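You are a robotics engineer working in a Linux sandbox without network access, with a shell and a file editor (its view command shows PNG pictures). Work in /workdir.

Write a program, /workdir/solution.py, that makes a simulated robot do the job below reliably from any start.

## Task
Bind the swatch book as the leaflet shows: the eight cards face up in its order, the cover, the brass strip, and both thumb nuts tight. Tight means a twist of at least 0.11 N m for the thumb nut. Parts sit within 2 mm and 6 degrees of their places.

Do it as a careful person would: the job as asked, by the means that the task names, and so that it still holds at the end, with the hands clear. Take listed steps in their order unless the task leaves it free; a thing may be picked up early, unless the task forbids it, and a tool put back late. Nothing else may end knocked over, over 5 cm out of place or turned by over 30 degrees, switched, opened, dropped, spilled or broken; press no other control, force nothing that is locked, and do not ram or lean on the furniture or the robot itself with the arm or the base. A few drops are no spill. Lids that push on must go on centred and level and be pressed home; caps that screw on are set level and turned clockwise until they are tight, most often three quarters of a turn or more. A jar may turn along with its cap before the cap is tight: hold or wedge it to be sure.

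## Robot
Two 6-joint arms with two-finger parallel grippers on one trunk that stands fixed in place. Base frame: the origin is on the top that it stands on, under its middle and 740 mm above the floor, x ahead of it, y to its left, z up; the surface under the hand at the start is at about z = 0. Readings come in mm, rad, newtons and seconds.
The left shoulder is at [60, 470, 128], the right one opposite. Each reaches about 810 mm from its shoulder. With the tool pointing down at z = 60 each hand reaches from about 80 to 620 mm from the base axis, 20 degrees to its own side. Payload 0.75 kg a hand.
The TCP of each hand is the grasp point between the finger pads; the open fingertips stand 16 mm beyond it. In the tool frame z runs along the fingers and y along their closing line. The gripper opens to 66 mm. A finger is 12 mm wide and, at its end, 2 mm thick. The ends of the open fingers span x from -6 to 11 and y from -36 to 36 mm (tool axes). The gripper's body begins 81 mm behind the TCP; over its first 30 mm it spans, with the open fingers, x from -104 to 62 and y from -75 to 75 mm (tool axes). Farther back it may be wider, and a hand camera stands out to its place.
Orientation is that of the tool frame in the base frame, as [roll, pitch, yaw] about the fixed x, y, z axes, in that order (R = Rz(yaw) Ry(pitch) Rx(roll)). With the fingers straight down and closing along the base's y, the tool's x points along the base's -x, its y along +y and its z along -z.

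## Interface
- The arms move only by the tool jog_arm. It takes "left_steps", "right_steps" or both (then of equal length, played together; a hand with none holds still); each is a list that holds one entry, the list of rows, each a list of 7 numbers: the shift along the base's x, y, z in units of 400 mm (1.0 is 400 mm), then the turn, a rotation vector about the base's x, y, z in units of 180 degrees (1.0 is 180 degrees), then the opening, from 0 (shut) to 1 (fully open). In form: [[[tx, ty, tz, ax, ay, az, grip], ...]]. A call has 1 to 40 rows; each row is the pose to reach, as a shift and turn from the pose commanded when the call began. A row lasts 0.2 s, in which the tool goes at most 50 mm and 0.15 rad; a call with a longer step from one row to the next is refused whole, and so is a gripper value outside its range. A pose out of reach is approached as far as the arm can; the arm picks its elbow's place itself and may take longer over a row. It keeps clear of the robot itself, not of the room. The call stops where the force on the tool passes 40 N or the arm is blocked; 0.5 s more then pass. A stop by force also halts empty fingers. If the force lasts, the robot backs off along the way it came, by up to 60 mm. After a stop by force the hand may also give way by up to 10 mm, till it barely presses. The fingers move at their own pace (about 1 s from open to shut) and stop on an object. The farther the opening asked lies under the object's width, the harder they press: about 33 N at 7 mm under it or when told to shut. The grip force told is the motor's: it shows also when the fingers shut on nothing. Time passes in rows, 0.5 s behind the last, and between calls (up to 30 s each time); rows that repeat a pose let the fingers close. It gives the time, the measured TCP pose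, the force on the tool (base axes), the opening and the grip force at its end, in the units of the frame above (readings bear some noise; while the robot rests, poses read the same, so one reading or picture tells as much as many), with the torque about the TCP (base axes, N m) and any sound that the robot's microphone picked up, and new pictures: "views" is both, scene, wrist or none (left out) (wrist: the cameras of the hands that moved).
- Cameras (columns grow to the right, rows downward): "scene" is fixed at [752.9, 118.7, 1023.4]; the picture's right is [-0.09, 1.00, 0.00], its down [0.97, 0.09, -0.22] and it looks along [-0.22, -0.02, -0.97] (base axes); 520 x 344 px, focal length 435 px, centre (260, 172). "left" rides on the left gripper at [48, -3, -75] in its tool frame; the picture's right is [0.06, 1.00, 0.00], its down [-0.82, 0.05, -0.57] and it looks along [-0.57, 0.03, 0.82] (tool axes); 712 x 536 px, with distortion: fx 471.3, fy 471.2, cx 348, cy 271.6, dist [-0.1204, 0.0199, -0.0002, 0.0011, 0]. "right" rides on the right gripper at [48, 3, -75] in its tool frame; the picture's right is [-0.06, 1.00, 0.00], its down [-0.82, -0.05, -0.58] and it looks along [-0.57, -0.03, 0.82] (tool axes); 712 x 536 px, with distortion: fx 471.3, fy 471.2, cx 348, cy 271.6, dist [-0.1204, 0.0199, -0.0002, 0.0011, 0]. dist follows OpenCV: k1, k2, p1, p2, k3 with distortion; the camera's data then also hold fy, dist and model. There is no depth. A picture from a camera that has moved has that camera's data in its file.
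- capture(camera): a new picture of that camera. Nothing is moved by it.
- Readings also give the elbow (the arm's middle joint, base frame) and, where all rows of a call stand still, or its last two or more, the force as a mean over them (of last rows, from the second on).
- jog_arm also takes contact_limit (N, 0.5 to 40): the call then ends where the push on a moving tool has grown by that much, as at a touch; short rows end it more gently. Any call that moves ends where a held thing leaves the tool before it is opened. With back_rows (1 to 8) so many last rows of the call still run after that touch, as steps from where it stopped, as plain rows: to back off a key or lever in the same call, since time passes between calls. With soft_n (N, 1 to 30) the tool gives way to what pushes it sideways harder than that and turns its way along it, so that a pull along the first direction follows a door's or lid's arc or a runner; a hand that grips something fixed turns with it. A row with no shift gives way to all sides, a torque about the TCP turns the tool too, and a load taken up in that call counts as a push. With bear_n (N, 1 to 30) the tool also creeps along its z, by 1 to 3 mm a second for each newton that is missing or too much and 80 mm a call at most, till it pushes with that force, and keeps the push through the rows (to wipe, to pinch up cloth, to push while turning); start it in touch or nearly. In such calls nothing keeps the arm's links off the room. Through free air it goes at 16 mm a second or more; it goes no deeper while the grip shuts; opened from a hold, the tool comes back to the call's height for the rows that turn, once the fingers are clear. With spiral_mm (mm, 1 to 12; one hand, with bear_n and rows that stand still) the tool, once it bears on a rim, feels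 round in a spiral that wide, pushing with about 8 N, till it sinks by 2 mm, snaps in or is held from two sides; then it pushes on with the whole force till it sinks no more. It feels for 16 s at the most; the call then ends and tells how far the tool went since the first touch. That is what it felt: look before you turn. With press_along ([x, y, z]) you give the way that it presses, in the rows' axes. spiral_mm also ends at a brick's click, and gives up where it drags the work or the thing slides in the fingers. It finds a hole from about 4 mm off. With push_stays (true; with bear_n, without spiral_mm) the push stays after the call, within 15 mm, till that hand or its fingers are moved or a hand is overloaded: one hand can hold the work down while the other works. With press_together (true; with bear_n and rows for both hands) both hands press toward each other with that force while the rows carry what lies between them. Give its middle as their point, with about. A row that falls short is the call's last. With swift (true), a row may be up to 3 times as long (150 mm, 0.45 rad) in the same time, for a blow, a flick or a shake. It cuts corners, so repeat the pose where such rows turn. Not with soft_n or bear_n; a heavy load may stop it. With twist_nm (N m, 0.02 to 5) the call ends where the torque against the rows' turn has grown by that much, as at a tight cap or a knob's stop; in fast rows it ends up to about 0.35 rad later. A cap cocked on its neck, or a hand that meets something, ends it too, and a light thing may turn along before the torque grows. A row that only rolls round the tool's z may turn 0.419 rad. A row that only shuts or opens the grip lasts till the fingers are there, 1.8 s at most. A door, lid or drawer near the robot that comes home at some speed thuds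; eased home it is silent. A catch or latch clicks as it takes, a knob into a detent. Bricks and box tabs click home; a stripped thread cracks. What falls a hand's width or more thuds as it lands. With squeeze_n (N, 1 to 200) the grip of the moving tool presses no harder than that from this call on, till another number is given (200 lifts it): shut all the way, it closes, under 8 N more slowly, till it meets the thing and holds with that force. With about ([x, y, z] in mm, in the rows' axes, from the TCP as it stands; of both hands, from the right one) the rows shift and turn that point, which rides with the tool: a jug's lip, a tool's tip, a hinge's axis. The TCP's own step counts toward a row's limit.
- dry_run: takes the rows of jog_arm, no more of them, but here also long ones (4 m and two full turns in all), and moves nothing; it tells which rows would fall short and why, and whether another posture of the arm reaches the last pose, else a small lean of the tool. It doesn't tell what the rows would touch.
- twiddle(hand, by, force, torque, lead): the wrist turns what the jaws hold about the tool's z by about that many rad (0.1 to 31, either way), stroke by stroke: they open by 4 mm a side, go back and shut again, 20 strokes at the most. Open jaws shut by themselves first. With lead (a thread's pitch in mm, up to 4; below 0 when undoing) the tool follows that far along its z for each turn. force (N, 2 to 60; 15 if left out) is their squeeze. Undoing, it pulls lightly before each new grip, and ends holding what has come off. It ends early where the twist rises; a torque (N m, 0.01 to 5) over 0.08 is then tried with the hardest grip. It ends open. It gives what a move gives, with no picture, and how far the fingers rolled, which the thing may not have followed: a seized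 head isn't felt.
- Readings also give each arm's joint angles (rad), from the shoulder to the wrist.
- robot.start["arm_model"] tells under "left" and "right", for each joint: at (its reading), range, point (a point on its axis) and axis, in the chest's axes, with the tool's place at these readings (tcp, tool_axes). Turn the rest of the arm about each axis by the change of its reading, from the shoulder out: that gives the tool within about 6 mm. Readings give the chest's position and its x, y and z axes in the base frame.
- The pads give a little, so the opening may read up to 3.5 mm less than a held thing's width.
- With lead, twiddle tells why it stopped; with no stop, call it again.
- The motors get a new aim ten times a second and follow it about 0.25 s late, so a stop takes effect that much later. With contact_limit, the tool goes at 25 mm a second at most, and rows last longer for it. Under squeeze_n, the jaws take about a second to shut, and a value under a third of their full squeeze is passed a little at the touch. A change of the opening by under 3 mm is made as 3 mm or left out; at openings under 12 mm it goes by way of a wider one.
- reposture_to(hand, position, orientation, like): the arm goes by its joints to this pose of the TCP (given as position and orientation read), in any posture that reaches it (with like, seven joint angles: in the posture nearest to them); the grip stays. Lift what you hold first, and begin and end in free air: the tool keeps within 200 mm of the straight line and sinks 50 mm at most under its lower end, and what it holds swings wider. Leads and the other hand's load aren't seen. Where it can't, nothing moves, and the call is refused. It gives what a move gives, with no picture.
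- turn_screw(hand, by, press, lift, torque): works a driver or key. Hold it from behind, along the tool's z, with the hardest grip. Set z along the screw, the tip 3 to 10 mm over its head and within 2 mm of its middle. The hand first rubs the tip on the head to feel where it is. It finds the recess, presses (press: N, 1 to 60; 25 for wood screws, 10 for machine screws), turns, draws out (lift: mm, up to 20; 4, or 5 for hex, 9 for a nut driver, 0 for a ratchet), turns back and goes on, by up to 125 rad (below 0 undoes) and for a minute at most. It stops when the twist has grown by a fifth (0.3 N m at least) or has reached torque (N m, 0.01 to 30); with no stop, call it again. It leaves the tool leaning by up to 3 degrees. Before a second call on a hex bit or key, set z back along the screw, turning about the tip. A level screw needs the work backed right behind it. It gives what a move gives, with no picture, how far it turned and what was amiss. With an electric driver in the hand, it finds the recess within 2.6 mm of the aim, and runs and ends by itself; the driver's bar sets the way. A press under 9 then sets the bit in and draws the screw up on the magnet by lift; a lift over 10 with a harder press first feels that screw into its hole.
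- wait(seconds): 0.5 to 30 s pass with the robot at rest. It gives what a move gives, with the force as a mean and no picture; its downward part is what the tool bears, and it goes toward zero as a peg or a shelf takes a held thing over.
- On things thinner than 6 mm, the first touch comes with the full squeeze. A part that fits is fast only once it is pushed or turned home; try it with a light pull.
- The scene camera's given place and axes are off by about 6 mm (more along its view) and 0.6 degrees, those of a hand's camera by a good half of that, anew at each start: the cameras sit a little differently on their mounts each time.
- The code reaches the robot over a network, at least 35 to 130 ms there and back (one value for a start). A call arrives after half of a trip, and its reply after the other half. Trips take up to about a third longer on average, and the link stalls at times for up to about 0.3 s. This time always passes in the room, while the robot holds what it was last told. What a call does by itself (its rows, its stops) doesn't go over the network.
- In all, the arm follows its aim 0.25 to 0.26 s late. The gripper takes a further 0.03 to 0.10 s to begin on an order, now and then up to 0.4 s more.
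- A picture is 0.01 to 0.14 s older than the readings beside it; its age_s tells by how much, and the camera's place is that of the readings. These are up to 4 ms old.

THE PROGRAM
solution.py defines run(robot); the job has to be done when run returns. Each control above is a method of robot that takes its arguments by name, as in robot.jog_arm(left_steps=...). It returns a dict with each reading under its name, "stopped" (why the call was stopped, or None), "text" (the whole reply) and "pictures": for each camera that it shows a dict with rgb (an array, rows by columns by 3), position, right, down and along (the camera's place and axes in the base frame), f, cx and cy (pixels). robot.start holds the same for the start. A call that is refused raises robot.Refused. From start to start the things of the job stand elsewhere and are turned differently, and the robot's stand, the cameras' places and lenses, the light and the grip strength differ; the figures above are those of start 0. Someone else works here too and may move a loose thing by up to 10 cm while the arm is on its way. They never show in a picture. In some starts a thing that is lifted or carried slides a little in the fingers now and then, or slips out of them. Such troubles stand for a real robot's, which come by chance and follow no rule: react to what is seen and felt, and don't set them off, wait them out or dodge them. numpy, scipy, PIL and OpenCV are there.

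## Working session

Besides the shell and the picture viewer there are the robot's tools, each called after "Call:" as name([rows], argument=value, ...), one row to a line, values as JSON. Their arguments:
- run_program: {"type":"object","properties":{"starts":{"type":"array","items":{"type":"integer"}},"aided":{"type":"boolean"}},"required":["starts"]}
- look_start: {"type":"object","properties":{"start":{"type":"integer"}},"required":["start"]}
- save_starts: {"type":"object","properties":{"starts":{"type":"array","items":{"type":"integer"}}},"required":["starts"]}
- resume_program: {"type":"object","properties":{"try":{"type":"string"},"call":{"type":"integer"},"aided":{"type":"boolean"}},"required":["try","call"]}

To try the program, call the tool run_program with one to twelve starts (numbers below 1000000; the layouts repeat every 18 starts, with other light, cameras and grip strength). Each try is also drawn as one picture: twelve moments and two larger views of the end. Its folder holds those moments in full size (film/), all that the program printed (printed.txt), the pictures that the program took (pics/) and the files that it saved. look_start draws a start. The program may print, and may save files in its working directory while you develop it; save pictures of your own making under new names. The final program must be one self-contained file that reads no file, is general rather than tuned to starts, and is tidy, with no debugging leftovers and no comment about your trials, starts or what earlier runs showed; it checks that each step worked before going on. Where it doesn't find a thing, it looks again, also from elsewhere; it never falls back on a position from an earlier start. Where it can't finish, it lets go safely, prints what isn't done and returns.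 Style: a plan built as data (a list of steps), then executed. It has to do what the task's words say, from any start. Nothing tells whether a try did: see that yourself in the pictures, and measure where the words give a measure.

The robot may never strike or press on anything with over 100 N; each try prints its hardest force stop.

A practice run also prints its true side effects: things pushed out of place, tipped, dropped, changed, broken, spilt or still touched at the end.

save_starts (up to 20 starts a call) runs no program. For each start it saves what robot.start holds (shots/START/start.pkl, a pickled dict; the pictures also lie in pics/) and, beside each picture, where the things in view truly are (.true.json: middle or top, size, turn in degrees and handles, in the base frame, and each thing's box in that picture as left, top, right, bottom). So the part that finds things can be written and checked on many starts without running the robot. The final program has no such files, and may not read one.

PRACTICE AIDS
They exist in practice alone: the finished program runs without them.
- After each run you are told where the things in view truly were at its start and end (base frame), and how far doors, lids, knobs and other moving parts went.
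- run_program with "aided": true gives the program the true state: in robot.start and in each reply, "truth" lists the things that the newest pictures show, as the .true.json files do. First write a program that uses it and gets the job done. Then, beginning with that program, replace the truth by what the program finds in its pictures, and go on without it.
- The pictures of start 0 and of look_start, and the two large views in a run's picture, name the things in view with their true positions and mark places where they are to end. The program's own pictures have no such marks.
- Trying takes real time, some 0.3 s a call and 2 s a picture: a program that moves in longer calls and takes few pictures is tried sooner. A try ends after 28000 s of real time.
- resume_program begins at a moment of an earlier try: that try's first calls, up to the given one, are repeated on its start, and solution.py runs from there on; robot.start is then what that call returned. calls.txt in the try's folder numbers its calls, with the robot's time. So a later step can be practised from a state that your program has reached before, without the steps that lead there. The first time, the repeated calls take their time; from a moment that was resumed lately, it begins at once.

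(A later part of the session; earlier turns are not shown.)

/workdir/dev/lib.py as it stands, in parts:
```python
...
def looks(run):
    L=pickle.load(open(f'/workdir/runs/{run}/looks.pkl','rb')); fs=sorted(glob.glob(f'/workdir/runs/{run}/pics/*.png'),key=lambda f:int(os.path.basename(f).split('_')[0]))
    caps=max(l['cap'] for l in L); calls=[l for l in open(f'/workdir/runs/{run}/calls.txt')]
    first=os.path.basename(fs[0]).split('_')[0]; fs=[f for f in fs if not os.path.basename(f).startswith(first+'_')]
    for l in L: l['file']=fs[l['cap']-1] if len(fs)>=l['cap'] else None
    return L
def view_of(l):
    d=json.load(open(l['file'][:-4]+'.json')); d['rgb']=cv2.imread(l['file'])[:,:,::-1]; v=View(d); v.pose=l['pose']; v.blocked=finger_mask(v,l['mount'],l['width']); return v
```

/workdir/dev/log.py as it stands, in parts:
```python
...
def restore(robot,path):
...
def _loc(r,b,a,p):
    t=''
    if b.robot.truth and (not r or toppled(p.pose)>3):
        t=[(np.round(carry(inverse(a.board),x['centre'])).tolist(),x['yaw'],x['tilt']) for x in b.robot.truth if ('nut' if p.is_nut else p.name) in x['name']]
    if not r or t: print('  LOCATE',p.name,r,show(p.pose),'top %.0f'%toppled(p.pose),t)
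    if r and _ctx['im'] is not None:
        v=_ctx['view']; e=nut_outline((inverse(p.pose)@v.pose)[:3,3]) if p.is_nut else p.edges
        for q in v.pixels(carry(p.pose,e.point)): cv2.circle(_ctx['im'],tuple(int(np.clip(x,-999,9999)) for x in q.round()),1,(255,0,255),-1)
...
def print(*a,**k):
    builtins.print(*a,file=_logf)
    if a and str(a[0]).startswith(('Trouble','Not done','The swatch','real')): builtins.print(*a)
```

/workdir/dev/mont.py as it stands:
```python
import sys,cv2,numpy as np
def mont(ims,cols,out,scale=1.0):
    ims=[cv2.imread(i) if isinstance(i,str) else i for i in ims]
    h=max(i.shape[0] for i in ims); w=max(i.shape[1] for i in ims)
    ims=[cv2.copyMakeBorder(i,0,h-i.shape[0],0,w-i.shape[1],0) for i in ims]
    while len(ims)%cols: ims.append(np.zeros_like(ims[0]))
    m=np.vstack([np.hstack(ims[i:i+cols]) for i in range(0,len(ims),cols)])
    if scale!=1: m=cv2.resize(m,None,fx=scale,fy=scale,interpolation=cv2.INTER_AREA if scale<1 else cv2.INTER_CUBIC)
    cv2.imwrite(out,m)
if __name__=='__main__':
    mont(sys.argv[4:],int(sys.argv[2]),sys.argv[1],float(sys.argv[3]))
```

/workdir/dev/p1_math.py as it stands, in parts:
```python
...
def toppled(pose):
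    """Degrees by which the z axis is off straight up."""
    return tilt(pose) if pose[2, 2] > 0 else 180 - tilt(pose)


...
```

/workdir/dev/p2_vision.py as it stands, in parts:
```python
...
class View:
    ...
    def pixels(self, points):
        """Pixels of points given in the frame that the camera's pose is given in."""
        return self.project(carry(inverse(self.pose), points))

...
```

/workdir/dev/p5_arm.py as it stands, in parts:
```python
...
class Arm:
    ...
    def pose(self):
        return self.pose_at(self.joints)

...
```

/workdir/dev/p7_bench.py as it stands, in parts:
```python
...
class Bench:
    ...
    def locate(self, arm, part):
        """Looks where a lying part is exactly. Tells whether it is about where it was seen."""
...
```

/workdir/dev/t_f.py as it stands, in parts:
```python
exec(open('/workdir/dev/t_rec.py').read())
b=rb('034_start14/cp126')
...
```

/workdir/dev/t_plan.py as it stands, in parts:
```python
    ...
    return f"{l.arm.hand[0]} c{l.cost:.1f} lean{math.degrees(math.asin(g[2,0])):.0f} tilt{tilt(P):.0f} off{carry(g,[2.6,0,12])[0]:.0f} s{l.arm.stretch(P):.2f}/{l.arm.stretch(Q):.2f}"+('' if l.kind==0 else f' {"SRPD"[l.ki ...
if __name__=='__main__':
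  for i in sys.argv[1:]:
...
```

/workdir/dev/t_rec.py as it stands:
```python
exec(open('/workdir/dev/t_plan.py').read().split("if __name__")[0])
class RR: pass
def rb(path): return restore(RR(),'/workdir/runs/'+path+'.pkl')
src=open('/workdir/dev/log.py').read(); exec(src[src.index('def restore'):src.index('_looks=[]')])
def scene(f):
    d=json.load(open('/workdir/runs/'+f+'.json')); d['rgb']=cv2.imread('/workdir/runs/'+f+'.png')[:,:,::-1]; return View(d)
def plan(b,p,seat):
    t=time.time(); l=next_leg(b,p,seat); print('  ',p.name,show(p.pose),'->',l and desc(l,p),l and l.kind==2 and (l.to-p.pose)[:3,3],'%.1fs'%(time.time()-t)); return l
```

Call:
run_program(starts=[2,3,5,8], aided=true)

```text
start 2: the program ran to its end; ended at 4037 s after 2142 calls; force stops 0; side effects: none; picture: runs/038_start2/film.png
truly, at the start (base frame, mm): black swatch card middle [380.0, -138.0, 18.0], turned 0.0 degrees; purple swatch card middle [540.0, 325.0, 18.0], turned 180.0 degrees; blue swatch card middle [380.0, -225.0, 18.0], turned 180.0 degrees; green swatch card middle [540.0, 238.0, 18.0], turned 0.0 degrees; yellow swatch card middle [540.0, -225.0, 18.0], turned 180.0 degrees; orange swatch card middle [380.0, 325.0, 18.0], turned 180.0 degrees; red swatch card middle [380.0, 238.0, 18.0], turned 0.0 degrees; pink swatch card middle [540.0, -138.0, 18.0], turned 180.0 degrees; swatch book cover middle [495.0, 50.0, 19.0], turned 90.0 degrees; brass strip middle [568.0, 50.0, 19.0], turned 90.0 degrees; thumb nut middle [312.0, 105.0, 16.0], turned -103.0 degrees; thumb nut middle [369.0, 173.0, 16.0], turned 21.0 degrees; swatch book leaflet middle [171.0, 25.0, 133.0], turned 88.0 degrees; swatch book back middle [385.0, 50.0, 32.0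], turned 90.0 degrees; swatch work board middle [460.0, 50.0, 9.0], turned 90.0 degrees
truly, at the end (base frame, mm): black swatch card middle [400.0, 68.0, 18.0], turned 90.0 degrees; green swatch card middle [400.0, 68.0, 25.0], turned 90.0 degrees; yellow swatch card middle [399.0, 68.0, 28.0], turned 90.0 degrees; orange swatch card middle [400.0, 68.0, 30.0], turned 90.0 degrees; red swatch card middle [399.0, 67.0, 33.0], turned 90.0 degrees; pink swatch card middle [400.0, 67.0, 35.0], turned 89.0 degrees; swatch book cover middle [400.0, 67.0, 38.0], turned 90.0 degrees; brass strip middle [382.0, 68.0, 42.0], turned 90.0 degrees; thumb nut middle [327.0, 120.0, 16.0], turned -103.0 degrees; thumb nut middle [474.0, 126.0, 16.0], turned -59.0 degrees; swatch book back middle [400.0, 67.0, 32.0], turned 90.0 degrees
Trouble with 'put the black on the posts': synthetic drop
Trouble with 'put the black on the posts': synthetic drop
Trouble with 'put the purple on the posts': synthetic drop
Trouble with 'put the blue on the posts': synthetic drop
Trouble with 'put the blue on the posts': synthetic drop
Trouble with 'put the green on the posts': synthetic drop
Trouble with 'put the green on the posts': the green does not come within reach
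Trouble with 'put the yellow on the posts': synthetic drop
Trouble with 'put the yellow on the posts': the yellow does not go onto the posts
Trouble with 'put the orange on the posts': synthetic drop
Trouble with 'put the pink on the posts': synthetic drop
Trouble with 'put the cover on the posts': synthetic drop
Trouble with 'put the strip on the posts': synthetic drop
Trouble with 'put the strip on the posts': synthetic drop
Trouble with 'set thumb nut 1 on its post': synthetic drop
Trouble with 'set thumb nut 1 on its post': the left arm cannot reach that far
Trouble with 'set thumb nut 1 on its post': the first thumb nut is not in the fingers as it should be
Trouble with 'set thumb nut 1 on its post': the first thumb nut is not in the fingers as it should be
Trouble with 'set thumb nut 1 on its post': the first thumb nut is not in the fingers as it should be
Trouble with 'set thumb nut 1 on its post': the first thumb nut is not in the fingers as it should be
Trouble with 'set thumb nut 1 on its post': the first thumb nut is not in the fingers as it should be
Trouble with 'set thumb nut 1 on its post': the first thumb nut is not in the fingers as it should be
Not done: set thumb nut 1 on its post; set thumb nut 2 on its post
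real 4352.848479986191 cpu 301.954049232

start 3: the program ran to its end; ended at 1593 s after 745 calls; force stops 0; side effects: none; picture: runs/038_start3/film.png
truly, at the start (base frame, mm): black swatch card middle [380.0, -138.0, 18.0], turned 0.0 degrees; purple swatch card middle [540.0, 325.0, 18.0], turned 180.0 degrees; blue swatch card middle [380.0, -225.0, 18.0], turned 180.0 degrees; green swatch card middle [540.0, 238.0, 18.0], turned 0.0 degrees; yellow swatch card middle [540.0, -225.0, 18.0], turned 180.0 degrees; orange swatch card middle [380.0, 325.0, 18.0], turned 180.0 degrees; red swatch card middle [380.0, 238.0, 18.0], turned 0.0 degrees; pink swatch card middle [540.0, -138.0, 18.0], turned 180.0 degrees; swatch book cover middle [495.0, 50.0, 19.0], turned 90.0 degrees; brass strip middle [568.0, 50.0, 19.0], turned 90.0 degrees; thumb nut middle [469.0, -79.0, 16.0], turned 73.0 degrees; thumb nut middle [475.0, 173.0, 16.0], turned 144.0 degrees; swatch book leaflet middle [180.0, 9.0, 133.0], turned 87.0 degrees; swatch book back middle [385.0, 50.0, 32.0], turned 90.0 degrees; swatch work board middle [460.0, 50.0, 9.0], turned 90.0 degrees
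truly, at the end (base frame, mm): black swatch card middle [386.0, 49.0, 18.0], turned 90.0 degrees; purple swatch card middle [402.0, 59.0, 21.0], turned 91.0 degrees; blue swatch card middle [380.0, -225.0, 18.0], turned 180.0 degrees; green swatch card middle [540.0, 238.0, 18.0], turned 0.0 degrees; yellow swatch card middle [540.0, -225.0, 18.0], turned 180.0 degrees; orange swatch card middle [380.0, 325.0, 18.0], turned 180.0 degrees; red swatch card middle [380.0, 238.0, 18.0], turned 0.0 degrees; pink swatch card middle [540.0, -138.0, 18.0], turned 180.0 degrees; swatch book cover middle [495.0, 50.0, 19.0], turned 90.0 degrees; brass strip middle [568.0, 50.0, 19.0], turned 90.0 degrees; thumb nut middle [469.0, -79.0, 16.0], turned 73.0 degrees; thumb nut middle [475.0, 173.0, 16.0], turned 144.0 degrees
Trouble with 'put the black on the posts': synthetic drop
Trouble with 'put the black on the posts': synthetic drop
Trouble with 'put the black on the posts': synthetic drop
Trouble with 'put the purple on the posts': synthetic drop
Trouble with 'put the purple on the posts': the purple is not to be found where a hand can get at it
Trouble with 'put the purple on the posts': the purple is not to be found where a hand can get at it
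Trouble with 'put the purple on the posts': the purple is not to be found where a hand can get at it
Trouble with 'put the purple on the posts': the purple is not to be found where a hand can get at it
Trouble with 'put the purple on the posts': the purple is not to be found where a hand can get at it
Trouble with 'put the purple on the posts': the purple is not to be found where a hand can get at it
Trouble with 'put the purple on the posts': the purple is not to be found where a hand can get at it
Not done: put the purple on the posts; put the blue on the posts; put the green on the posts; put the yellow on the posts; put the orange on the posts; put the red on the posts; put the pink on the posts; put the cover on the posts; put the strip on the posts; set thumb nut 1 on its post; set thumb nut 2 on its post
real 1333.7975244522095 cpu 149.76899075

start 5: the program ran to its end; ended at 2789 s after 1461 calls; force stops 0; side effects: none; picture: runs/038_start5/film.png
truly, at the start (base frame, mm): black swatch card middle [380.0, -138.0, 18.0], turned 0.0 degrees; purple swatch card middle [540.0, 325.0, 18.0], turned 180.0 degrees; blue swatch card middle [380.0, -225.0, 18.0], turned 180.0 degrees; green swatch card middle [540.0, 238.0, 18.0], turned 0.0 degrees; yellow swatch card middle [540.0, -225.0, 18.0], turned 180.0 degrees; orange swatch card middle [380.0, 325.0, 18.0], turned 180.0 degrees; red swatch card middle [380.0, 238.0, 18.0], turned 0.0 degrees; pink swatch card middle [540.0, -138.0, 18.0], turned 180.0 degrees; swatch book cover middle [495.0, 50.0, 19.0], turned 90.0 degrees; brass strip middle [568.0, 50.0, 19.0], turned 90.0 degrees; thumb nut middle [350.0, 159.0, 16.0], turned -111.0 degrees; thumb nut middle [505.0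, -73.0, 16.0], turned -165.0 degrees; swatch book back middle [385.0, 50.0, 32.0], turned 90.0 degrees; swatch book leaflet middle [174.0, 22.0, 133.0], turned 88.0 degrees; swatch work board middle [460.0, 50.0, 9.0], turned 90.0 degrees
truly, at the end (base frame, mm): blue swatch card middle [385.0, 50.0, 23.0], turned 90.0 degrees; green swatch card middle [385.0, 50.0, 25.0], turned 90.0 degrees; yellow swatch card middle [386.0, 50.0, 28.0], turned 90.0 degrees; orange swatch card middle [384.0, 50.0, 30.0], turned 90.0 degrees; red swatch card middle [385.0, 49.0, 33.0], turned 90.0 degrees; pink swatch card middle [385.0, 49.0, 35.0], turned 90.0 degrees; swatch book cover middle [385.0, 50.0, 38.0], turned 90.0 degrees; brass strip middle [367.0, 49.0, 42.0], turned 90.0 degrees; thumb nut middle [367.0, 90.0, 56.0], turned -116.0 degrees; thumb nut middle [367.0, 10.0, 56.0], turned -125.0 degrees
Trouble with 'put the black on the posts': synthetic drop
Trouble with 'put the purple on the posts': synthetic drop
Trouble with 'put the purple on the posts': synthetic drop
Trouble with 'put the blue on the posts': synthetic drop
Trouble with 'put the green on the posts': synthetic drop
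Trouble with 'put the yellow on the posts': synthetic drop
Trouble with 'put the orange on the posts': synthetic drop
Trouble with 'put the pink on the posts': synthetic drop
Trouble with 'put the cover on the posts': synthetic drop
Trouble with 'put the strip on the posts': synthetic drop
Trouble with 'set thumb nut 1 on its post': synthetic drop
Trouble with 'set thumb nut 2 on its post': synthetic drop
Trouble with 'set thumb nut 2 on its post': the second thumb nut is not to be found where a hand can get at it
The swatch book is bound.
real 2598.3550956249237 cpu 155.465956222

start 8: the program ran to its end; ended at 2633 s after 1249 calls; force stops 0; side effects: none; picture: runs/038_start8/film.png
truly, at the start (base frame, mm): black swatch card middle [380.0, -88.0, 18.0], turned 0.0 degrees; purple swatch card middle [540.0, 375.0, 18.0], turned 180.0 degrees; blue swatch card middle [380.0, -175.0, 18.0], turned 180.0 degrees; green swatch card middle [540.0, 288.0, 18.0], turned 0.0 degrees; yellow swatch card middle [540.0, -175.0, 18.0], turned 180.0 degrees; orange swatch card middle [380.0, 375.0, 18.0], turned 180.0 degrees; red swatch card middle [380.0, 288.0, 18.0], turned 0.0 degrees; pink swatch card middle [540.0, -88.0, 18.0], turned 180.0 degrees; swatch book cover middle [495.0, 100.0, 19.0], turned 90.0 degrees; brass strip middle [568.0, 100.0, 19.0], turned 90.0 degrees; thumb nut middle [500.0, -11.0, 16.0], turned -122.0 degrees; thumb nut middle [382.0, -4.0, 16.0], turned 41.0 degrees; swatch book leaflet middle [179.0, -1.0, 133.0], turned 94.0 degrees; swatch book back middle [385.0, 100.0, 32.0], turned 90.0 degrees; swatch work board middle [460.0, 100.0, 9.0], turned 90.0 degrees
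truly, at the end (base frame, mm): black swatch card middle [382.0, 96.0, 18.0], turned 90.0 degrees; purple swatch card middle [382.0, 96.0, 21.0], turned 90.0 degrees; blue swatch card middle [382.0, 97.0, 23.0], turned 90.0 degrees; green swatch card middle [422.0, 101.0, 24.0], turned 90.0 degrees; yellow swatch card middle [423.0, 101.0, 21.0], turned 92.0 degrees; orange swatch card middle [377.0, 371.0, 18.0], turned -180.0 degrees; red swatch card middle [378.0, 284.0, 18.0], turned 0.0 degrees; pink swatch card middle [539.0, -91.0, 18.0], turned -180.0 degrees; swatch book cover middle [494.0, 96.0, 19.0], turned 90.0 degrees; brass strip middle [567.0, 97.0, 19.0], turned 90.0 degrees; thumb nut middle [499.0, -15.0, 16.0], turned -121.0 degrees; thumb nut middle [381.0, -8.0, 16.0], turned 41.0 degrees; swatch book back middle [383.0, 96.0, 32.0], turned 90.0 degrees; swatch work board middle [459.0, 96.0, 9.0], turned 90.0 degrees
Trouble with 'put the black on the posts': synthetic drop
Trouble with 'put the purple on the posts': synthetic drop
Trouble with 'put the purple on the posts': synthetic drop
Trouble with 'put the blue on the posts': synthetic drop
Trouble with 'put the blue on the posts': the left arm was stopped: stopped in row 4 (left hand): the held thing left the tool; the commanded pose is now the measured one
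Trouble with 'put the blue on the posts': synthetic drop
Trouble with 'put the green on the posts': synthetic drop
Trouble with 'put the yellow on the posts': synthetic drop
Trouble with 'put the yellow on the posts': the yellow is not in the fingers as it should be
Trouble with 'put the yellow on the posts': the yellow is not to be found where a hand can get at it
Trouble with 'put the yellow on the posts': the yellow is not to be found where a hand can get at it
Trouble with 'put the yellow on the posts': the yellow is not to be found where a hand can get at it
Trouble with 'put the yellow on the posts': the yellow is not to be found where a hand can get at it
Trouble with 'put the yellow on the posts': the yellow is not to be found where a hand can get at it
Trouble with 'put the yellow on the posts': the yellow is not to be found where a hand can get at it
Not done: put the yellow on the posts; put the orange on the posts; put the red on the posts; put the pink on the posts; put the cover on the posts; put the strip on the posts; set thumb nut 1 on its post; set thumb nut 2 on its post
real 2637.887807369232 cpu 160.10712321
```

```bash
cd /workdir/runs; for d in 038_*; do echo "--- $d"; grep -E "DROPPED|Trouble|PICK F|^== .* (P|D|NO) |Not done|The swatch|^real" $d/log.txt | grep -v "synthetic drop" | sed 's/ via.*//; s/  */ /g' | cut -c1-120; done
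```

```text
--- 038_start2
DROPPED black [-77.26 1.19 70.63 -0.14 -0.43 89.9 ]
== black P left c0.1 lean-44 off75 from [-74.82 0. 43.17 43.78 0. 90. ]
== black P left c0.1 lean-51 off75 from [-76.42 1.81 41.07 51.25 -0.38 90.12]
DROPPED black [-78.15 -2.44 83.24 -0.14 0.37 90.28]
== black P left c0.1 lean-44 off75 from [-74.79 -0.01 43.17 43.78 0. 90. ]
== black D left c0.0 lean-0 off-0 from [-77.32 0.4 44.56 29.75 -0.06 90.05]
DROPPED purple [-77.16 -1.6 84.39 -0.17 -0. 89.92]
DROPPED blue [-70.74 -5.18 78.6 0.27 0.32 89.75]
== blue P left c0.1 lean-37 off75 from [-73.1 -0.93 43.75 36.75 3.08 88.3 ]
== blue P left c0.1 lean-40 off75 from [-75.21 -1.87 41.73 39.97 0.16 85.59]
== blue P left c0.1 lean0 off-0 from [-72.41 -7.63 40.89 40.01 0.03 85.61]
DROPPED blue [-80. 2.46 83.16 -0.25 -0.08 89.98]
DROPPED green [-74.39 0.35 65.67 -0.02 0.32 90.16]
== green P left c0.1 lean-0 off-0 from [-71.88 1.91 43.11 37.9 -0. 90. ]
== green P left c0.8 lean0 off0 from [-73.52 4.93 43. 38.54 -0.23 89.97]
== green P left c2.8 lean-19 off-0 from [-74.4 6.85 43.79 39.72 0.01 90.08]
== green NO LEG [-74.99 -2.25 35.29 37.54 -2.48 90.08]
== green P left c3.0 lean17 off-0 from [-74.31 8.52 44.35 35.52 -0. 90. ]
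== green P left c3.0 lean19 off-0 from [-75.6 7.84 43.72 40.15 -0.11 89.95]
== green P left c3.4 lean-18 off0 from [-72.68 8.9 42.76 37.22 0.04 90.03]
== green P left c4.1 lean-41 off-0 from [-74.55 11.51 44.22 40.56 0.13 90.16]
== green P left c12.5 lean53 off-75 from [-78.05 15.91 45.95 37.9 -0. 90. ]
== green P right c14.5 lean50 off-76 from [-78.68 16.55 44.75 43.82 0.02 90. ]
Trouble with 'put the green on the posts': the green does not come within reach
DROPPED yellow [-73.08 -0.84 76.68 -0.12 -0.93 90.01]
== yellow P left c0.2 lean-0 off-0 from [-71.53 -3.19 44.26 35.71 -0. 90. ]
== yellow P left c0.1 lean-35 off75 from [-72.91 -0.19 44.05 35.12 -0.15 89.85]
== yellow P left c0.8 lean-0 off0 from [-72.82 0.11 45.09 35.06 0.13 89.96]
== yellow P left c0.1 lean-36 off75 from [-73.91 1.46 44.77 36.03 0. 89.96]
== yellow P right c11.7 lean-15 off-75 from [-55.03 -19.69 28.93 0.33 0.23 96.67]
Trouble with 'put the yellow on the posts': the yellow does not go onto the posts
DROPPED orange [-70.84 4.31 79.51 0.24 0.04 89.85]
== orange P left c0.1 lean-0 off-0 from [-71.42 4.01 45.4 33.38 -0. 90. ]
DROPPED pink [-78.93 2.17 72.35 -0.18 0.31 89.89]
DROPPED cover [-78.32 -1.86 71.04 0.22 0.17 89.76]
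== cover D left c0.1 lean0 off-0 from [-75.05 0.76 30.94 0.95 0.15 90.03]
DROPPED strip [-91.51 0.26 72.01 -0.22 0.34 89.87]
DROPPED strip [-88.74 6.06 82.21 -0.45 0.15 90.07]
DROPPED first thumb nut [-98.82 -41.95 89.92 0.17 -0.17 -14.94]
[1609 3014s] PICK FAILED first thumb nut
[1621 3037s] PICK FAILED first thumb nut
Trouble with 'set thumb nut 1 on its post': the left arm cannot reach that far
[1702 3194s] PICK FAILED first thumb nut
[1713 3216s] PICK FAILED first thumb nut
Trouble with 'set thumb nut 1 on its post': the first thumb nut is not in the fingers as it should be
[1818 3408s] PICK FAILED first thumb nut
[1829 3430s] PICK FAILED first thumb nut
[1841 3453s] PICK FAILED first thumb nut
Trouble with 'set thumb nut 1 on its post': the first thumb nut is not in the fingers as it should be
[1898 3564s] PICK FAILED first thumb nut
Trouble with 'set thumb nut 1 on its post': the first thumb nut is not in the fingers as it should be
[1958 3685s] PICK FAILED first thumb nut
[1971 3709s] PICK FAILED first thumb nut
[1982 3729s] PICK FAILED first thumb nut
Trouble with 'set thumb nut 1 on its post': the first thumb nut is not in the fingers as it should be
Trouble with 'set thumb nut 1 on its post': the first thumb nut is not in the fingers as it should be
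[2099 3953s] PICK FAILED first thumb nut
Trouble with 'set thumb nut 1 on its post': the first thumb nut is not in the fingers as it should be
Not done: set thumb nut 1 on its post; set thumb nut 2 on its post
real 4352.848479986191 cpu 301.954049232
--- 038_start3
DROPPED black [-80.55 2.77 77.51 -0.06 0.2 90.71]
== black P left c0.1 lean-41 off75 from [-75.34 0.16 43.15 40.65 1.68 89.44]
== black P left c0.1 lean-51 off75 from [-77.81 -0.83 40.67 51.07 0.25 87.75]
DROPPED black [-71.58 4.51 80.54 0.06 0.11 89.86]
DROPPED black [-80.47 -3.27 80.59 -0.21 0.14 90.24]
== black P left c0.1 lean-45 off75 from [-78.6 0.13 46.17 45. 0. 90. ]
== black D left c0.0 lean-0 off0 from [-79.91 -0.38 41.44 51.66 -0.03 89.75]
DROPPED purple [-72.26 2.52 73.29 -0.13 0.26 89.88]
== purple P left c0.1 lean0 off-0 from [-70.15 3.05 39.25 39.47 0. 90. ]
== purple P left c0.8 lean0 off0 from [-71.58 4.99 39.42 42.59 -0.05 89.82]
== purple P left c2.8 lean-20 off-0 from [-73.03 7.05 40.61 44.75 0.22 90.83]
== purple D left c2.3 lean-1 off2 from [-77.23 -1.23 37.38 36.21 -1.25 90.17]
== purple P left c3.1 lean20 off-0 from [-73.22 3.59 37.62 44.07 -0.17 89.96]
== purple NO LEG [-54.29 3.51 20.4 44.68 -0.01 89.96]
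== purple P left c3.4 lean-20 off0 from [-75.77 7.95 44.09 41.94 0. 90. ]
== purple P left c3.4 lean-22 off0 from [-76.74 7.65 41.67 48.01 0.13 90.15]
== purple P left c4.1 lean-43 off0 from [-72.07 8.8 39.76 42.73 -0.11 90.05]
== purple P left c71.1 lean-43 off75 from [-52.96 8.5 24.26 42.51 0.03 90.1 ]
[396 809s] PICK FAILED purple
== purple P left c16.4 lean-53 off-74 from [-76.68 12.82 41.49 48.12 -0.19 89.98]
Trouble with 'put the purple on the posts': the purple is not to be found where a hand can get at it
Trouble with 'put the purple on the posts': the purple is not to be found where a hand can get at it
Trouble with 'put the purple on the posts': the purple is not to be found where a hand can get at it
Trouble with 'put the purple on the posts': the purple is not to be found where a hand can get at it
Trouble with 'put the purple on the posts': the purple is not to be found where a hand can get at it
Trouble with 'put the purple on the posts': the purple is not to be found where a hand can get at it
Trouble with 'put the purple on the posts': the purple is not to be found where a hand can get at it
Not done: put the purple on the posts; put the blue on the posts; put the green on the posts; put the yellow on the post
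real 1333.7975244522095 cpu 149.76899075
--- 038_start5
DROPPED black [-78.9 2.09 77.64 0.17 0.78 90.04]
== black P left c0.1 lean-44 off75 from [-74.68 2.3 43.17 43.78 0. 90. ]
== black P left c0.1 lean-50 off75 from [-75.93 2.63 40.19 50.46 -0.28 90.13]
== black P left c0.1 lean-0 off-0 from [-75.79 2.47 39.4 50.38 -0.03 90.03]
== black NO LEG [-59.15 -4.48 0.91 38.02 -4.27 90.38]
== black P left c0.1 lean-44 off75 from [-76.69 -0.63 43.17 43.78 0. 90. ]
== black D left c0.7 lean0 off-0 from [-77.88 0.33 43.44 35.84 -0.02 90.1 ]
DROPPED purple [-73.92 1.41 70.05 -0.03 0.25 90.27]
== purple P left c0.1 lean-0 off-0 from [-72.4 2.48 42.25 39.47 -0. 90. ]
== purple P left c0.7 lean0 off0 from [-72.71 2.54 39.71 43.37 -0.13 89.94]
== purple P left c2.9 lean-20 off-0 from [-75.65 4.71 41.96 43.21 0.24 90.06]
== purple P left c5.7 lean-8 off1 from [-55.66 4.89 24.12 43.33 0.16 89.92]
== purple P left c3.1 lean21 off-0 from [-75.25 3.24 40.79 46.18 0.14 89.87]
== purple NO LEG [-55.72 4.6 20.43 46.03 -0.11 89.82]
== purple P left c3.3 lean-18 off0 from [-70.53 4.46 39.54 39.04 -0. 90. ]
== purple P left c3.9 lean20 off-0 from [-73.2 6.12 41.27 44.59 0.42 89.99]
DROPPED purple [-70.8 3.65 74.96 -0.42 0.01 90.3 ]
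DROPPED blue [-76.93 1.74 71.44 0.07 -0.77 90.63]
== blue D left c0.1 lean1 off-1 from [-76.97 0.63 38.23 9.91 1.04 90.5 ]
== blue D left c0.1 lean-1 off-1 from [-78.2 1.07 42.66 40.02 -0.89 90.36]
DROPPED green [-82.37 -4.31 80.01 -0.14 0.43 90.49]
== green P left c0.1 lean-38 off75 from [-75.34 -1.29 45.95 37.9 -0. 90. ]
== green D left c0.1 lean0 off1 from [-76.79 -0.54 44.01 39.22 0.11 89.55]
== green P left c0.1 lean-39 off75 from [-76.5 -0.74 43.6 39.4 -0.21 89.5 ]
DROPPED yellow [-81. 2.53 72.72 0.24 -0.19 90.07]
== yellow P left c0.1 lean-36 off75 from [-75.61 -1.22 46.87 35.7 -0. 90. ]
== yellow D left c0.1 lean0 off-1 from [-77.79 0.39 44.84 31.23 0.33 89.95]
DROPPED orange [-71.64 4.02 74.07 0.08 0.19 89.9 ]
DROPPED pink [-80.96 2.1 73.18 0.24 -0.23 90.32]
DROPPED cover [-72.07 2.55 82.84 -0.25 0.34 90.35]
== cover P left c0.1 lean-23 off75 from [-71.82 1.17 50.55 22.77 0.33 90.64]
DROPPED strip [-89.28 2.27 81.58 -0.51 0.42 89.75]
DROPPED first thumb nut [-98.16 -39.85 84.16 0.07 -0.34 15.17]
DROPPED second thumb nut [-94.79 36.69 92.38 -0.12 0.05 -0.16]
== second thumb nut NO LEG [233.85 13.12 13. 0. 0. 0. ]
== second thumb nut NO LEG [250.03 -11.31 13. 0. 0. 0. ]
Trouble with 'set thumb nut 2 on its post': the second thumb nut is not to be found where a hand can get at it
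The swatch book is bound.
real 2598.3550956249237 cpu 155.465956222
--- 038_start8
DROPPED black [-81.43 2.92 77.65 0.14 -0.37 90.08]
== black D left c0.1 lean0 off0 from [-76.85 -0.18 43.17 43.78 0. 90. ]
== black D left c0.0 lean-0 off-0 from [-79.38 0.54 39.85 51.41 -0.57 90.09]
DROPPED purple [-78.48 -3.31 80.96 -0.2 0.3 89.7 ]
== purple P left c0.1 lean-0 off-0 from [-71.2 -3.4 41.2 41.3 -0. 90. ]
== purple P left c0.8 lean0 off0 from [-73.46 -1.18 40.48 45.05 -0.19 90.01]
== purple P left c0.1 lean-46 off75 from [-74.54 0.09 40.94 46.26 0.24 90.08]
DROPPED purple [-71.59 2.95 83.03 -0.36 0.36 89.98]
== purple P left c0.1 lean-1 off0 from [-68.06 3.74 38.79 39.14 -0.83 91.33]
== purple P left c0.8 lean0 off0 from [-71.37 5.21 39.51 43.01 -0.08 90.24]
== purple P left c2.9 lean-20 off-0 from [-73.26 6.67 40.52 44.61 0.19 90.43]
== purple NO LEG [-55.85 6.88 18.71 75.45 -0.14 90.11]
== purple P left c2.9 lean20 off-0 from [-75.6 6.2 44.09 41.94 -0. 90. ]
== purple P left c2.9 lean21 off-0 from [-75.43 6.96 40.94 46.17 -0.2 89.96]
== purple NO LEG [-56.15 7.25 21.27 46.29 -0.13 89.98]
DROPPED blue [-73.1 -2.21 81.37 0.24 0.08 89.85]
== blue P left c0.1 lean-0 off-0 from [-69.76 -1.3 40.5 37.55 -0. 90. ]
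== blue P left c0.8 lean0 off0 from [-72.18 1.45 41.91 41.29 -0.36 89.98]
== blue P left c0.1 lean-42 off75 from [-73.34 1.77 41.96 41.77 0.11 90.11]
== blue P left c2.7 lean-18 off-0 from [-68.25 -12. 41.62 37.65 0.29 90.11]
== blue P left c3.0 lean18 off-0 from [-70.04 -8.82 40.85 38.49 -0.02 90.16]
== blue P left c1.6 lean0 off0 from [-48.62 -7.99 23.58 38.49 -0.24 90.08]
Trouble with 'put the blue on the posts': the left arm was stopped: stopped in row 4 (left hand): the held thing left th
DROPPED blue [-76.56 -3.03 79.5 0.07 -0.05 89.81]
== blue P left c0.1 lean-0 off-0 from [-71.36 -3.68 43.3 37.55 -0. 90. ]
== blue P left c0.8 lean0 off0 from [-72.93 -2.55 41.79 41.26 -0.22 89.91]
== blue P left c0.1 lean-44 off75 from [-74.56 -1.15 43.27 43.9 -0.03 90.1 ]
DROPPED green [-76. -3.73 82.81 -0.29 0.04 90.36]
DROPPED yellow [-70.72 -4.12 66.75 0.63 0.4 90.16]
== yellow P left c0.1 lean-0 off-0 from [-68.52 -6.65 43. 33.38 -0. 90. ]
== yellow P left c0.1 lean0 off-0 from [-67.48 -5.72 42.77 38.03 0.13 90.11]
== yellow P left c0.8 lean0 off0 from [-68.27 -4.99 42.91 38.59 -0.07 90.05]
== yellow P left c3.0 lean-18 off-0 from [-68.61 -4.55 43.29 38.45 0.05 90. ]
== yellow P left c3.1 lean18 off0 from [-69.95 -4.7 44.13 39.51 -0.63 90.16]
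== yellow P left c3.4 lean-18 off0 from [-70.37 -4.19 43.35 39.48 -0.08 89.93]
== yellow P left c4.1 lean-39 off0 from [-72.48 -14.98 44.6 38.99 -0.01 90.05]
== yellow P left c4.1 lean-37 off-0 from [-72.48 -2.48 42.9 37.36 0.02 90. ]
Trouble with 'put the yellow on the posts': the yellow is not in the fingers as it should be
Trouble with 'put the yellow on the posts': the yellow is not to be found where a hand can get at it
Trouble with 'put the yellow on the posts': the yellow is not to be found where a hand can get at it
Trouble with 'put the yellow on the posts': the yellow is not to be found where a hand can get at it
Trouble with 'put the yellow on the posts': the yellow is not to be found where a hand can get at it
Trouble with 'put the yellow on the posts': the yellow is not to be found where a hand can get at it
Trouble with 'put the yellow on the posts': the yellow is not to be found where a hand can get at it
Not done: put the yellow on the posts; put the orange on the posts; put the red on the posts; put the pink on the posts;
real 2637.887807369232 cpu 160.10712321
```

```bash
cd /workdir/runs; awk '/DROPPED green/{w=1} /DROPPED yellow/{if(w&&++n>0){c=1}} w{print; if(c&&++k>42) exit}' 038_start8/log.txt | grep -vE "register|survey" | sed 's/ via.*//; s/  */ /g' | cut -c1-150
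```

```text
DROPPED green [-76. -3.73 82.81 -0.29 0.04 90.36]
Trouble with 'put the green on the posts': synthetic drop
CHECKPOINT 736 1498s before recover
[737 1503s] grip 0.0 13.2
 o104 match green r24 36 0.65 d [11.9 0.37 -0.03 0.02 -1.4 -0.51]
 o104 locate_posts r12 0 0.00 d [ 0. -0. 0. 0. 0. 0.]
 back [-74.11 0.61 17. 0. -0. 90.32]
 off_posts 1.29 h 10.7 [ 0.02 -1.4 9.09 11.9 0.37 0.01]
CHECKPOINT 747 1530s put the yellow on the posts t1470
== yellow R right c8.1 lean-5 off12 from [ 82. -277. 19.4 -0. 0. 180. ]
 o105 match yellow r50 137 1.00 d [-0.07 0.01 0.13 1.63 -2.12 -0.13]
[763 1566s] come_down right [-0.37 0.6 0.49 0.64 0.44 -0.67]
 o106 match yellow r50 140 1.00 d [-0.02 0.05 -0.08 0.12 0.05 -0.24]
[769 1574s] sink right [-0.52 0.95 0.98 0.85 0.27 1.13]
[770 1576s] grip 53.3 9.7
 o107 match yellow r40 134 0.98 d [ 0.22 0.27 -0.06 0.25 -0.31 0.02]
 o108 match yellow r40 134 0.98 d [-0.1 -0. -0. 0.01 0.01 -0. ]
[780 1593s] come_down right [0.25 0.15 0.22 0.63 0.49 1.23]
[782 1596s] sink right [ 0.17 0.42 0.35 0.7 -0.46 -0.63]
 o109 match yellow r50 144 1.00 d [-0.08 0.02 -0.18 -0.31 -0.01 -0.21]
== yellow S right c3.7 lean30 off-14 from [ -80.58 -274.71 19.19 -0.08 0.02 179.46] 
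 o110 match yellow r50 138 1.00 d [ 0.1 -0.15 0.07 0.13 -0.02 0.31]
[796 1621s] come_down right [-0.48 0.08 -0.14 -0.35 -0.05 -1.62]
 o111 match yellow r50 121 1.00 d [ 0.2 0.1 -0.08 0.01 0.08 -0.25]
[801 1626s] sink right [-0.48 -0.02 0.23 0.15 -1.04 -0.69]
[802 1629s] grip 53.3 9.7
 o112 match yellow r40 95 1.00 d [-0.1 -0.03 0.23 0.21 0.12 -0.04]
 o113 match yellow r40 93 0.98 d [ 0.3 -0.07 -0.02 -0.08 -0.01 0.04]
DROPPED yellow [-70.72 -4.12 66.75 0.63 0.4 90.16]
Trouble with 'put the yellow on the posts': synthetic drop
CHECKPOINT 813 1651s before recover
[814 1656s] grip 0.0 4.4
 o115 match yellow r24 23 0.42 d [-0.74 -0.2 0.03 -0. -1.42 3.91]
== yellow P left c0.1 lean-0 off-0 from [-68.52 -6.65 43. 33.38 -0. 90. ]
 o116 match yellow r50 117 1.00 d [ 4.65 0.17 0.02 0.93 -1. 0.38]
 LOCATE yellow True [-67.48 -5.72 42.77 38.03 0.13 90.11] top 38 [([-68.0, -13.0, 42.0], 90.0, 38)]
== yellow P left c0.1 lean0 off-0 from [-67.48 -5.72 42.77 38.03 0.13 90.11]
 o117 match yellow r50 115 1.00 d [ 0.07 -0.06 0.14 -0.19 0.24 -0.02]
 LOCATE yellow True [-67.68 -5.91 42.9 38.1 -0.01 90.18] top 38 [([-68.0, -13.0, 42.0], 90.0, 38)]
[835 1706s] grip 0.0 25.7
[839 1713s] come_down left [ 0.18 0.42 0.05 0.33 0.32 -1.84]
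[843 1718s] sink left [ 0.17 0.43 0.04 0.08 0.01 -0.52]
[849 1735s] poked [-48.44 -4.72 25.46 38.1 -0.01 90.18]
 o118 match yellow r50 43 0.32 d [ 1.09 0.53 -0.45 -3.86 1.14 -2.36]
 LOCATE yellow True [-68.27 -4.99 42.91 38.59 -0.07 90.05] top 39 [([-68.0, -12.0, 42.0], 90.0, 38)]
== yellow P left c0.8 lean0 off0 from [-68.27 -4.99 42.91 38.59 -0.07 90.05]
 o119 match yellow r50 133 1.00 d [-0.11 0.16 0. 0.07 0.17 0.34]
 LOCATE yellow True [-68.19 -4.92 43.29 38.48 0.06 90.15] top 38 [([-68.0, -12.0, 42.0], 90.0, 38)]
[855 1750s] grip 0.0 25.9
[859 1758s] come_down left [ 0.11 0.08 -0.5 0.66 -0.31 -0.55]
[863 1763s] sink left [ 0.21 0.09 -0.74 -0.17 -0.17 -0.13]
[869 1779s] poked [-49.33 -4.67 26.35 38.48 0.06 90.15]
 o120 match yellow r50 46 0.35 d [ 0.51 -0.29 0.02 3.54 1.11 -2.05]
 LOCATE yellow True [-68.61 -4.55 43.29 38.45 0.05 90. ] top 38 [([-69.0, -12.0, 42.0], 90.0, 38)]
== yellow P left c3.0 lean-18 off-0 from [-68.61 -4.55 43.29 38.45 0.05 90. ]
 o121 match yellow r50 136 1.00 d [-0.19 -0.08 -0.07 0.17 -0.4 -0.28]
 LOCATE yellow True [-68.47 -4.38 42.82 38.26 0.03 89.9 ] top 38 [([-69.0, -12.0, 42.0], 90.0, 38)]
[875 1793s] grip 0.0 0.0
[881 1802s] come_down left [-0.06 -0.09 -0.41 1.11 -0.65 3.05]
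[884 1807s] sink left [ 0.26 0.26 -0.47 -1.34 -0.45 -0.01]
[890 1824s] poked [-50.78 -5.26 28.74 38.26 0.03 89.9 ]
 o122 match yellow r50 54 0.35 d [ 5.54 -1.16 1.24 -3.61 -0.16 -2.88]
```

```bash
cd /workdir/runs; python3 ../dev/mont.py /tmp/m.png 3 0.6 038_start8/o104.jpg $(ls 038_start3/film/*.png | tail -3) 038_start8/o115.jpg 038_start3/o060.jpg; ls 038_start3/film | tail -4; awk '/DROPPED first/{w=1} w' 038_start2/log.txt | grep -E "LOCATE|^==|PICK|grip|Trouble|sink" | sed 's/  */ /g; s/first thumb nut/N/g; s/, (\[-1[34][0-9].0, [0-9.]*, 16.0\], -10[0-9].0, 0)//' | cut -c1-190 | head -50
```

```text
08_1237s.png
09_1398s.png
10_1481s.png
11_1593s.png
Trouble with 'set thumb nut 1 on its post': synthetic drop
[1550 2896s] grip 0.0 10.3
== N R left c6.6 lean20 off-2 from [-190.45 -81.86 13. 0. 0. 0. ] via [ 0. 60. 22.4 0. 0. -150. ]
[1578 2958s] sink left [ 0.63 0.69 -1.03 -4.13 0.1 -1.23]
[1579 2960s] grip 18.7 18.6
[1594 2984s] sink left [-0.02 0. -0.22 -0.17 -0.1 0.68]
== N S left c0.1 lean-0 off-2 from [ 0.09 60.42 21.94 -0.01 0.03 -0. ] 
 LOCATE N False [-1.06 60.98 22.28 0.45 -0.23 -0. ] top 1 [([-137.0, 53.0, 16.0], -103.0, 0), ([11.0, 59.0, 16.0], 70.0, 180)]
[1609 3014s] PICK FAILED N
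== N S left c0.2 lean-0 off-3 from [-1.23 61.08 21.91 -0.36 -0.99 -0. ] 
 LOCATE N True [ -0.43 59.9 10.41 178.49 -0.12 81.78] top 178 [([-137.0, 53.0, 16.0], -103.0, 0), ([11.0, 59.0, 16.0], 70.0, 180)]
[1621 3037s] PICK FAILED N
== N S left c0.2 lean-0 off1 from [-1.43 59.62 21.64 0.32 -1.08 4.23] 
[1635 3064s] sink left [-1.16 0.37 -0.27 -0.82 -0.19 0.95]
[1636 3065s] grip 18.7 18.2
Trouble with 'set thumb nut 1 on its post': the left arm cannot reach that far
[1652 3092s] grip 18.7 17.6
[1667 3119s] sink left [ 0.47 0.42 -0.3 0.26 0.95 -3.71]
== N S left c0.2 lean-0 off-2 from [ 3.84 54.53 22.4 0. 0. 0. ] 
== N S left c0.2 lean-0 off-2 from [ 1.62 60.57 22.39 0.63 -0.62 -0. ] 
 LOCATE N True [ 2.31 60.13 10.54 179.63 -1.2 -27.14] top 179 [([-137.0, 52.0, 16.0], -103.0, 0), ([14.0, 58.0, 16.0], -148.0, 180)]
[1702 3194s] PICK FAILED N
== N S left c0.2 lean-0 off-2 from [ 1.3 60.94 22.26 0.58 -1.23 -12.58] 
 LOCATE N True [ 2.28 59.65 10.63 -178.85 1.2 -111.87] top 178 [([-137.0, 52.0, 16.0], -103.0, 0), ([14.0, 58.0, 16.0], -148.0, 180)]
[1713 3216s] PICK FAILED N
== N S left c0.2 lean-0 off3 from [ 1.41 59.32 21.85 -1.37 -0.35 84.17] 
[1727 3240s] sink left [ 0.17 0.33 0.06 -0.02 -0.38 -0.26]
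[1728 3242s] grip 18.7 18.5
[1742 3262s] sink left [ 0.02 -0.66 -0.46 -0.44 -0.29 -0.69]
[1744 3264s] sink left [ 0.11 -0.58 -0.47 -1.19 -0.31 -0. ]
Trouble with 'set thumb nut 1 on its post': the N is not in the fingers as it should be
[1746 3266s] grip 18.7 17.8
[1756 3283s] sink left [ 0.1 -0.03 0.17 0.44 -0.19 1.68]
== N R left c6.0 lean20 off-0 from [ -80.61 -109.74 22.4 0. 0. 0. ] via [ 0. 60. 22.4 0. 0. 150. ]
[1790 3354s] sink left [ 0.65 0.31 -0.12 0.8 0.92 -0.1 ]
[1791 3355s] grip 19.1 18.7
[1803 3379s] sink left [-0.61 -0.24 0.4 0.69 0.84 0.15]
== N S left c0.1 lean-0 off-2 from [-1.41 59.45 22.26 -0.02 0.03 -0. ] 
 LOCATE N True [ -1.67 59.23 11.33 178.87 -0.67 9.2 ] top 179 [([-137.0, 52.0, 16.0], -103.0, 0), ([10.0, 58.0, 16.0], 29.0, 180)]
[1818 3408s] PICK FAILED N
== N S left c0.2 lean-0 off-2 from [ -2.9 60.12 22.11 0.34 -0.81 -11.07] 
 LOCATE N True [ -3.31 58.37 21.01 33.18 -41.86 -24.11] top 51 [([-137.0, 52.0, 16.0], -103.0, 0), ([10.0, 58.0, 16.0], 29.0, 180)]
[1829 3430s] PICK FAILED N
== N S left c0.2 lean-0 off0 from [ -2.91 58.63 22.04 0.45 -0.69 -11.1 ] 
 LOCATE N True [ -1.47 59.73 11.02 179.41 0.54 -11.63] top 179 [([-137.0, 52.0, 16.0], -103.0, 0), ([10.0, 58.0, 16.0], 29.0, 180)]
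[1841 3453s] PICK FAILED N
== N S left c0.4 lean-0 off1 from [ -1.39 60.69 22.73 0.94 0.63 -39.43] 
[1855 3477s] sink left [ 0.17 -0.03 -0.13 -0.39 -0.08 -0.55]
[1856 3479s] grip 18.7 18.5
Trouble with 'set thumb nut 1 on its post': the N is not in the fingers as it should be
```

View /tmp/m.png

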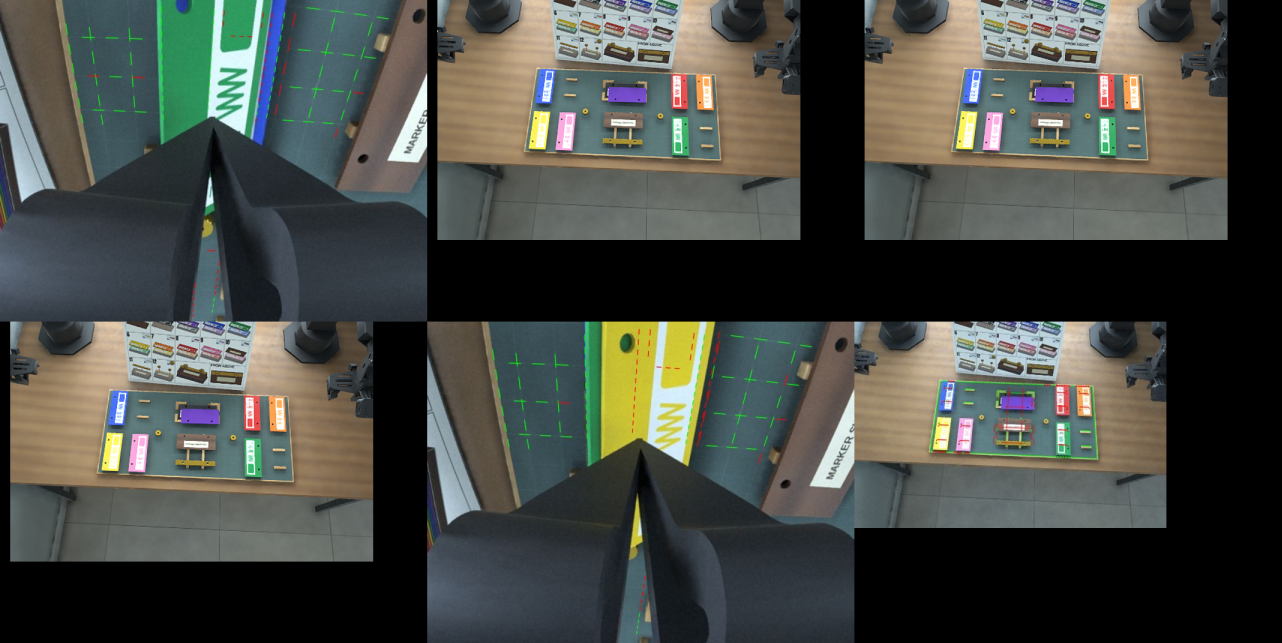

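```bash
cd /workdir/dev; cat > t_nut5.py <<'EOF'
exec(open('/workdir/dev/t_rec.py').read())
run=sys.argv[1]; L=looks(run); cps=sorted(glob.glob(f'/workdir/runs/{run}/cp*.pkl'),key=lambda f:int(f.split('cp')[-1][:-4]))
b=restore(RR(),cps[-1])
def replay(l,name,verbose=True,pose=None):
    for p in b.parts: p.pose,p.seat=l['parts'][p.name]
    part=[p for p in b.parts if p.name==name][0]; arm=[a for a in b.arms if a.hand==l['hand']][0]
    if pose is not None: part.pose=pose
    for a in b.arms: a.held=None
    v=view_of(l); b.look=lambda a: v; fits=[]
    m=Bench.match
    def match(*a,**k):
        f=m(b,*a,**k); fits.append(f); return f
    b.match=match; ok=b.locate(arm,part)
    fs=[fits[0]]+fits[2::2]; fs.sort(key=lambda f:-f.merit)
    if verbose:
        print(l['n'],l['who'],ok,'top %.0f'%toppled(part.pose),'|',' ; '.join('t%.0f m%.1f s%.2f n%d%s'%(toppled(f.pose),f.merit,f.share,f.found,'*'*(f is fits[0])) for f in fs[:4]),'| 180:',['m%.1f s%.2f'%(f.merit,f.share) for f in fs if toppled(f.pose)>165][:2])
    return v,part,fs
if __name__=='__main__':
  ims=[]
  for l in [l for l in L if l['who'][0]=='locate' and l['n']>=int(sys.argv[2])][:int(sys.argv[3])]:
    v,p,fs=replay(l,'first thumb nut')
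    c=v.pixels(p.pose[:3,3]).astype(int); im=v.rgb[:,:,::-1].astype(np.uint8)
    ims.append(cv2.resize(cv2.getRectSubPix(im,(130,130),tuple(map(float,c))),None,fx=2,fy=2,interpolation=cv2.INTER_CUBIC))
  while len(ims)%5: ims.append(ims[0]*0)
  cv2.imwrite('/tmp/m.png',np.vstack([np.hstack(ims[i:i+5]) for i in range(0,len(ims),5)]))
EOF
n=$(awk '/DROPPED first/{w=1} w&&/ o[0-9]+ /{print substr($1,2); exit}' ../runs/038_start2/log.txt); echo $n; time python3 t_nut5.py 038_start2 $n 15
```

```text
222
223 ['locate', 'w'] True top 0 | t0 m21.3 s0.75 n36 ; t3 m21.1 s0.76 n39 ; t0 m20.3 s0.73 n35* ; t10 m19.7 s0.79 n38 | 180: ['m17.6 s0.66']
224 ['locate', 'w'] True top 0 | t0 m20.8 s0.79 n38 ; t0 m20.6 s0.79 n38* ; t11 m20.4 s0.83 n40 ; t15 m19.6 s0.81 n39 | 180: ['m15.6 s0.63']
227 ['locate', 'w'] True top 0 | t0 m21.7 s0.77 n37 ; t0 m21.5 s0.77 n37* ; t15 m21.4 s0.83 n40 ; t14 m21.0 s0.83 n40 | 180: ['m18.4 s0.74']
228 ['locate', 'w'] True top 1 | t1 m22.3 s0.73 n35 ; t1 m22.3 s0.71 n34 ; t2 m22.1 s0.75 n36 ; t3 m22.0 s0.73 n35 | 180: ['m19.2 s0.78']
229 ['locate', 'w'] False top 1 | t0 m19.9 s0.62 n35 ; t1 m19.6 s0.67 n35 ; t179 m19.2 s0.78 n53 ; t3 m18.2 s0.69 n38 | 180: ['m19.2 s0.78']
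230 ['locate', 'w'] True top 1 | t1 m22.6 s0.75 n36 ; t1 m22.4 s0.73 n36 ; t1 m22.4 s0.75 n36 ; t1 m22.3 s0.75 n36 | 180: ['m18.8 s0.76']
231 ['locate', 'w'] True top 1 | t1 m22.3 s0.75 n36 ; t1 m22.2 s0.75 n36 ; t1 m21.9 s0.75 n36 ; t1 m21.6 s0.73 n35 | 180: ['m17.1 s0.74']
232 ['locate', 'w'] True top 178 | t178 m21.6 s0.84 n57 ; t1 m16.4 s0.65 n36* ; t0 m16.3 s0.60 n38 ; t5 m14.4 s0.77 n49 | 180: ['m21.6 s0.84']
233 ['locate', 'w'] True top 1 | t1 m23.7 s0.81 n39 ; t1 m23.6 s0.81 n39 ; t1 m22.8 s0.77 n37 ; t0 m22.4 s0.75 n39 | 180: ['m19.6 s0.75', 'm15.6 s0.66']
234 ['locate', 'w'] True top 1 | t1 m21.0 s0.75 n36 ; t1 m20.5 s0.71 n34 ; t0 m20.4 s0.71 n34 ; t0 m20.4 s0.71 n34 | 180: ['m19.1 s0.79']
235 ['locate', 'w'] True top 0 | t0 m20.4 s0.73 n35 ; t0 m19.9 s0.69 n35 ; t179 m18.7 s0.84 n57 ; t0 m18.6 s0.67 n37 | 180: ['m18.7 s0.84']
242 ['locate', 'w'] True top 1 | t1 m23.1 s0.75 n36 ; t1 m22.8 s0.75 n36 ; t0 m22.8 s0.75 n36 ; t1 m22.8 s0.77 n37 | 180: ['m18.6 s0.75']
243 ['locate', 'w'] True top 1 | t1 m22.9 s0.75 n36 ; t1 m22.8 s0.77 n37 ; t1 m22.8 s0.75 n36 ; t1 m22.7 s0.75 n36 | 180: ['m19.2 s0.76']
244 ['locate', 'w'] True top 179 | t179 m22.8 s0.85 n58 ; t2 m20.2 s0.72 n39 ; t0 m19.0 s0.61 n39 ; t1 m18.4 s0.64 n41* | 180: ['m22.8 s0.85']
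245 ['locate', 'w'] True top 1 | t1 m22.5 s0.73 n35 ; t1 m22.5 s0.73 n37 ; t178 m22.3 s0.75 n51* ; t2 m20.9 s0.69 n36 | 180: ['m22.3 s0.75', 'm18.3 s0.76']
real	0m37.525s
user	1m12.984s
sys	0m0.213s
```

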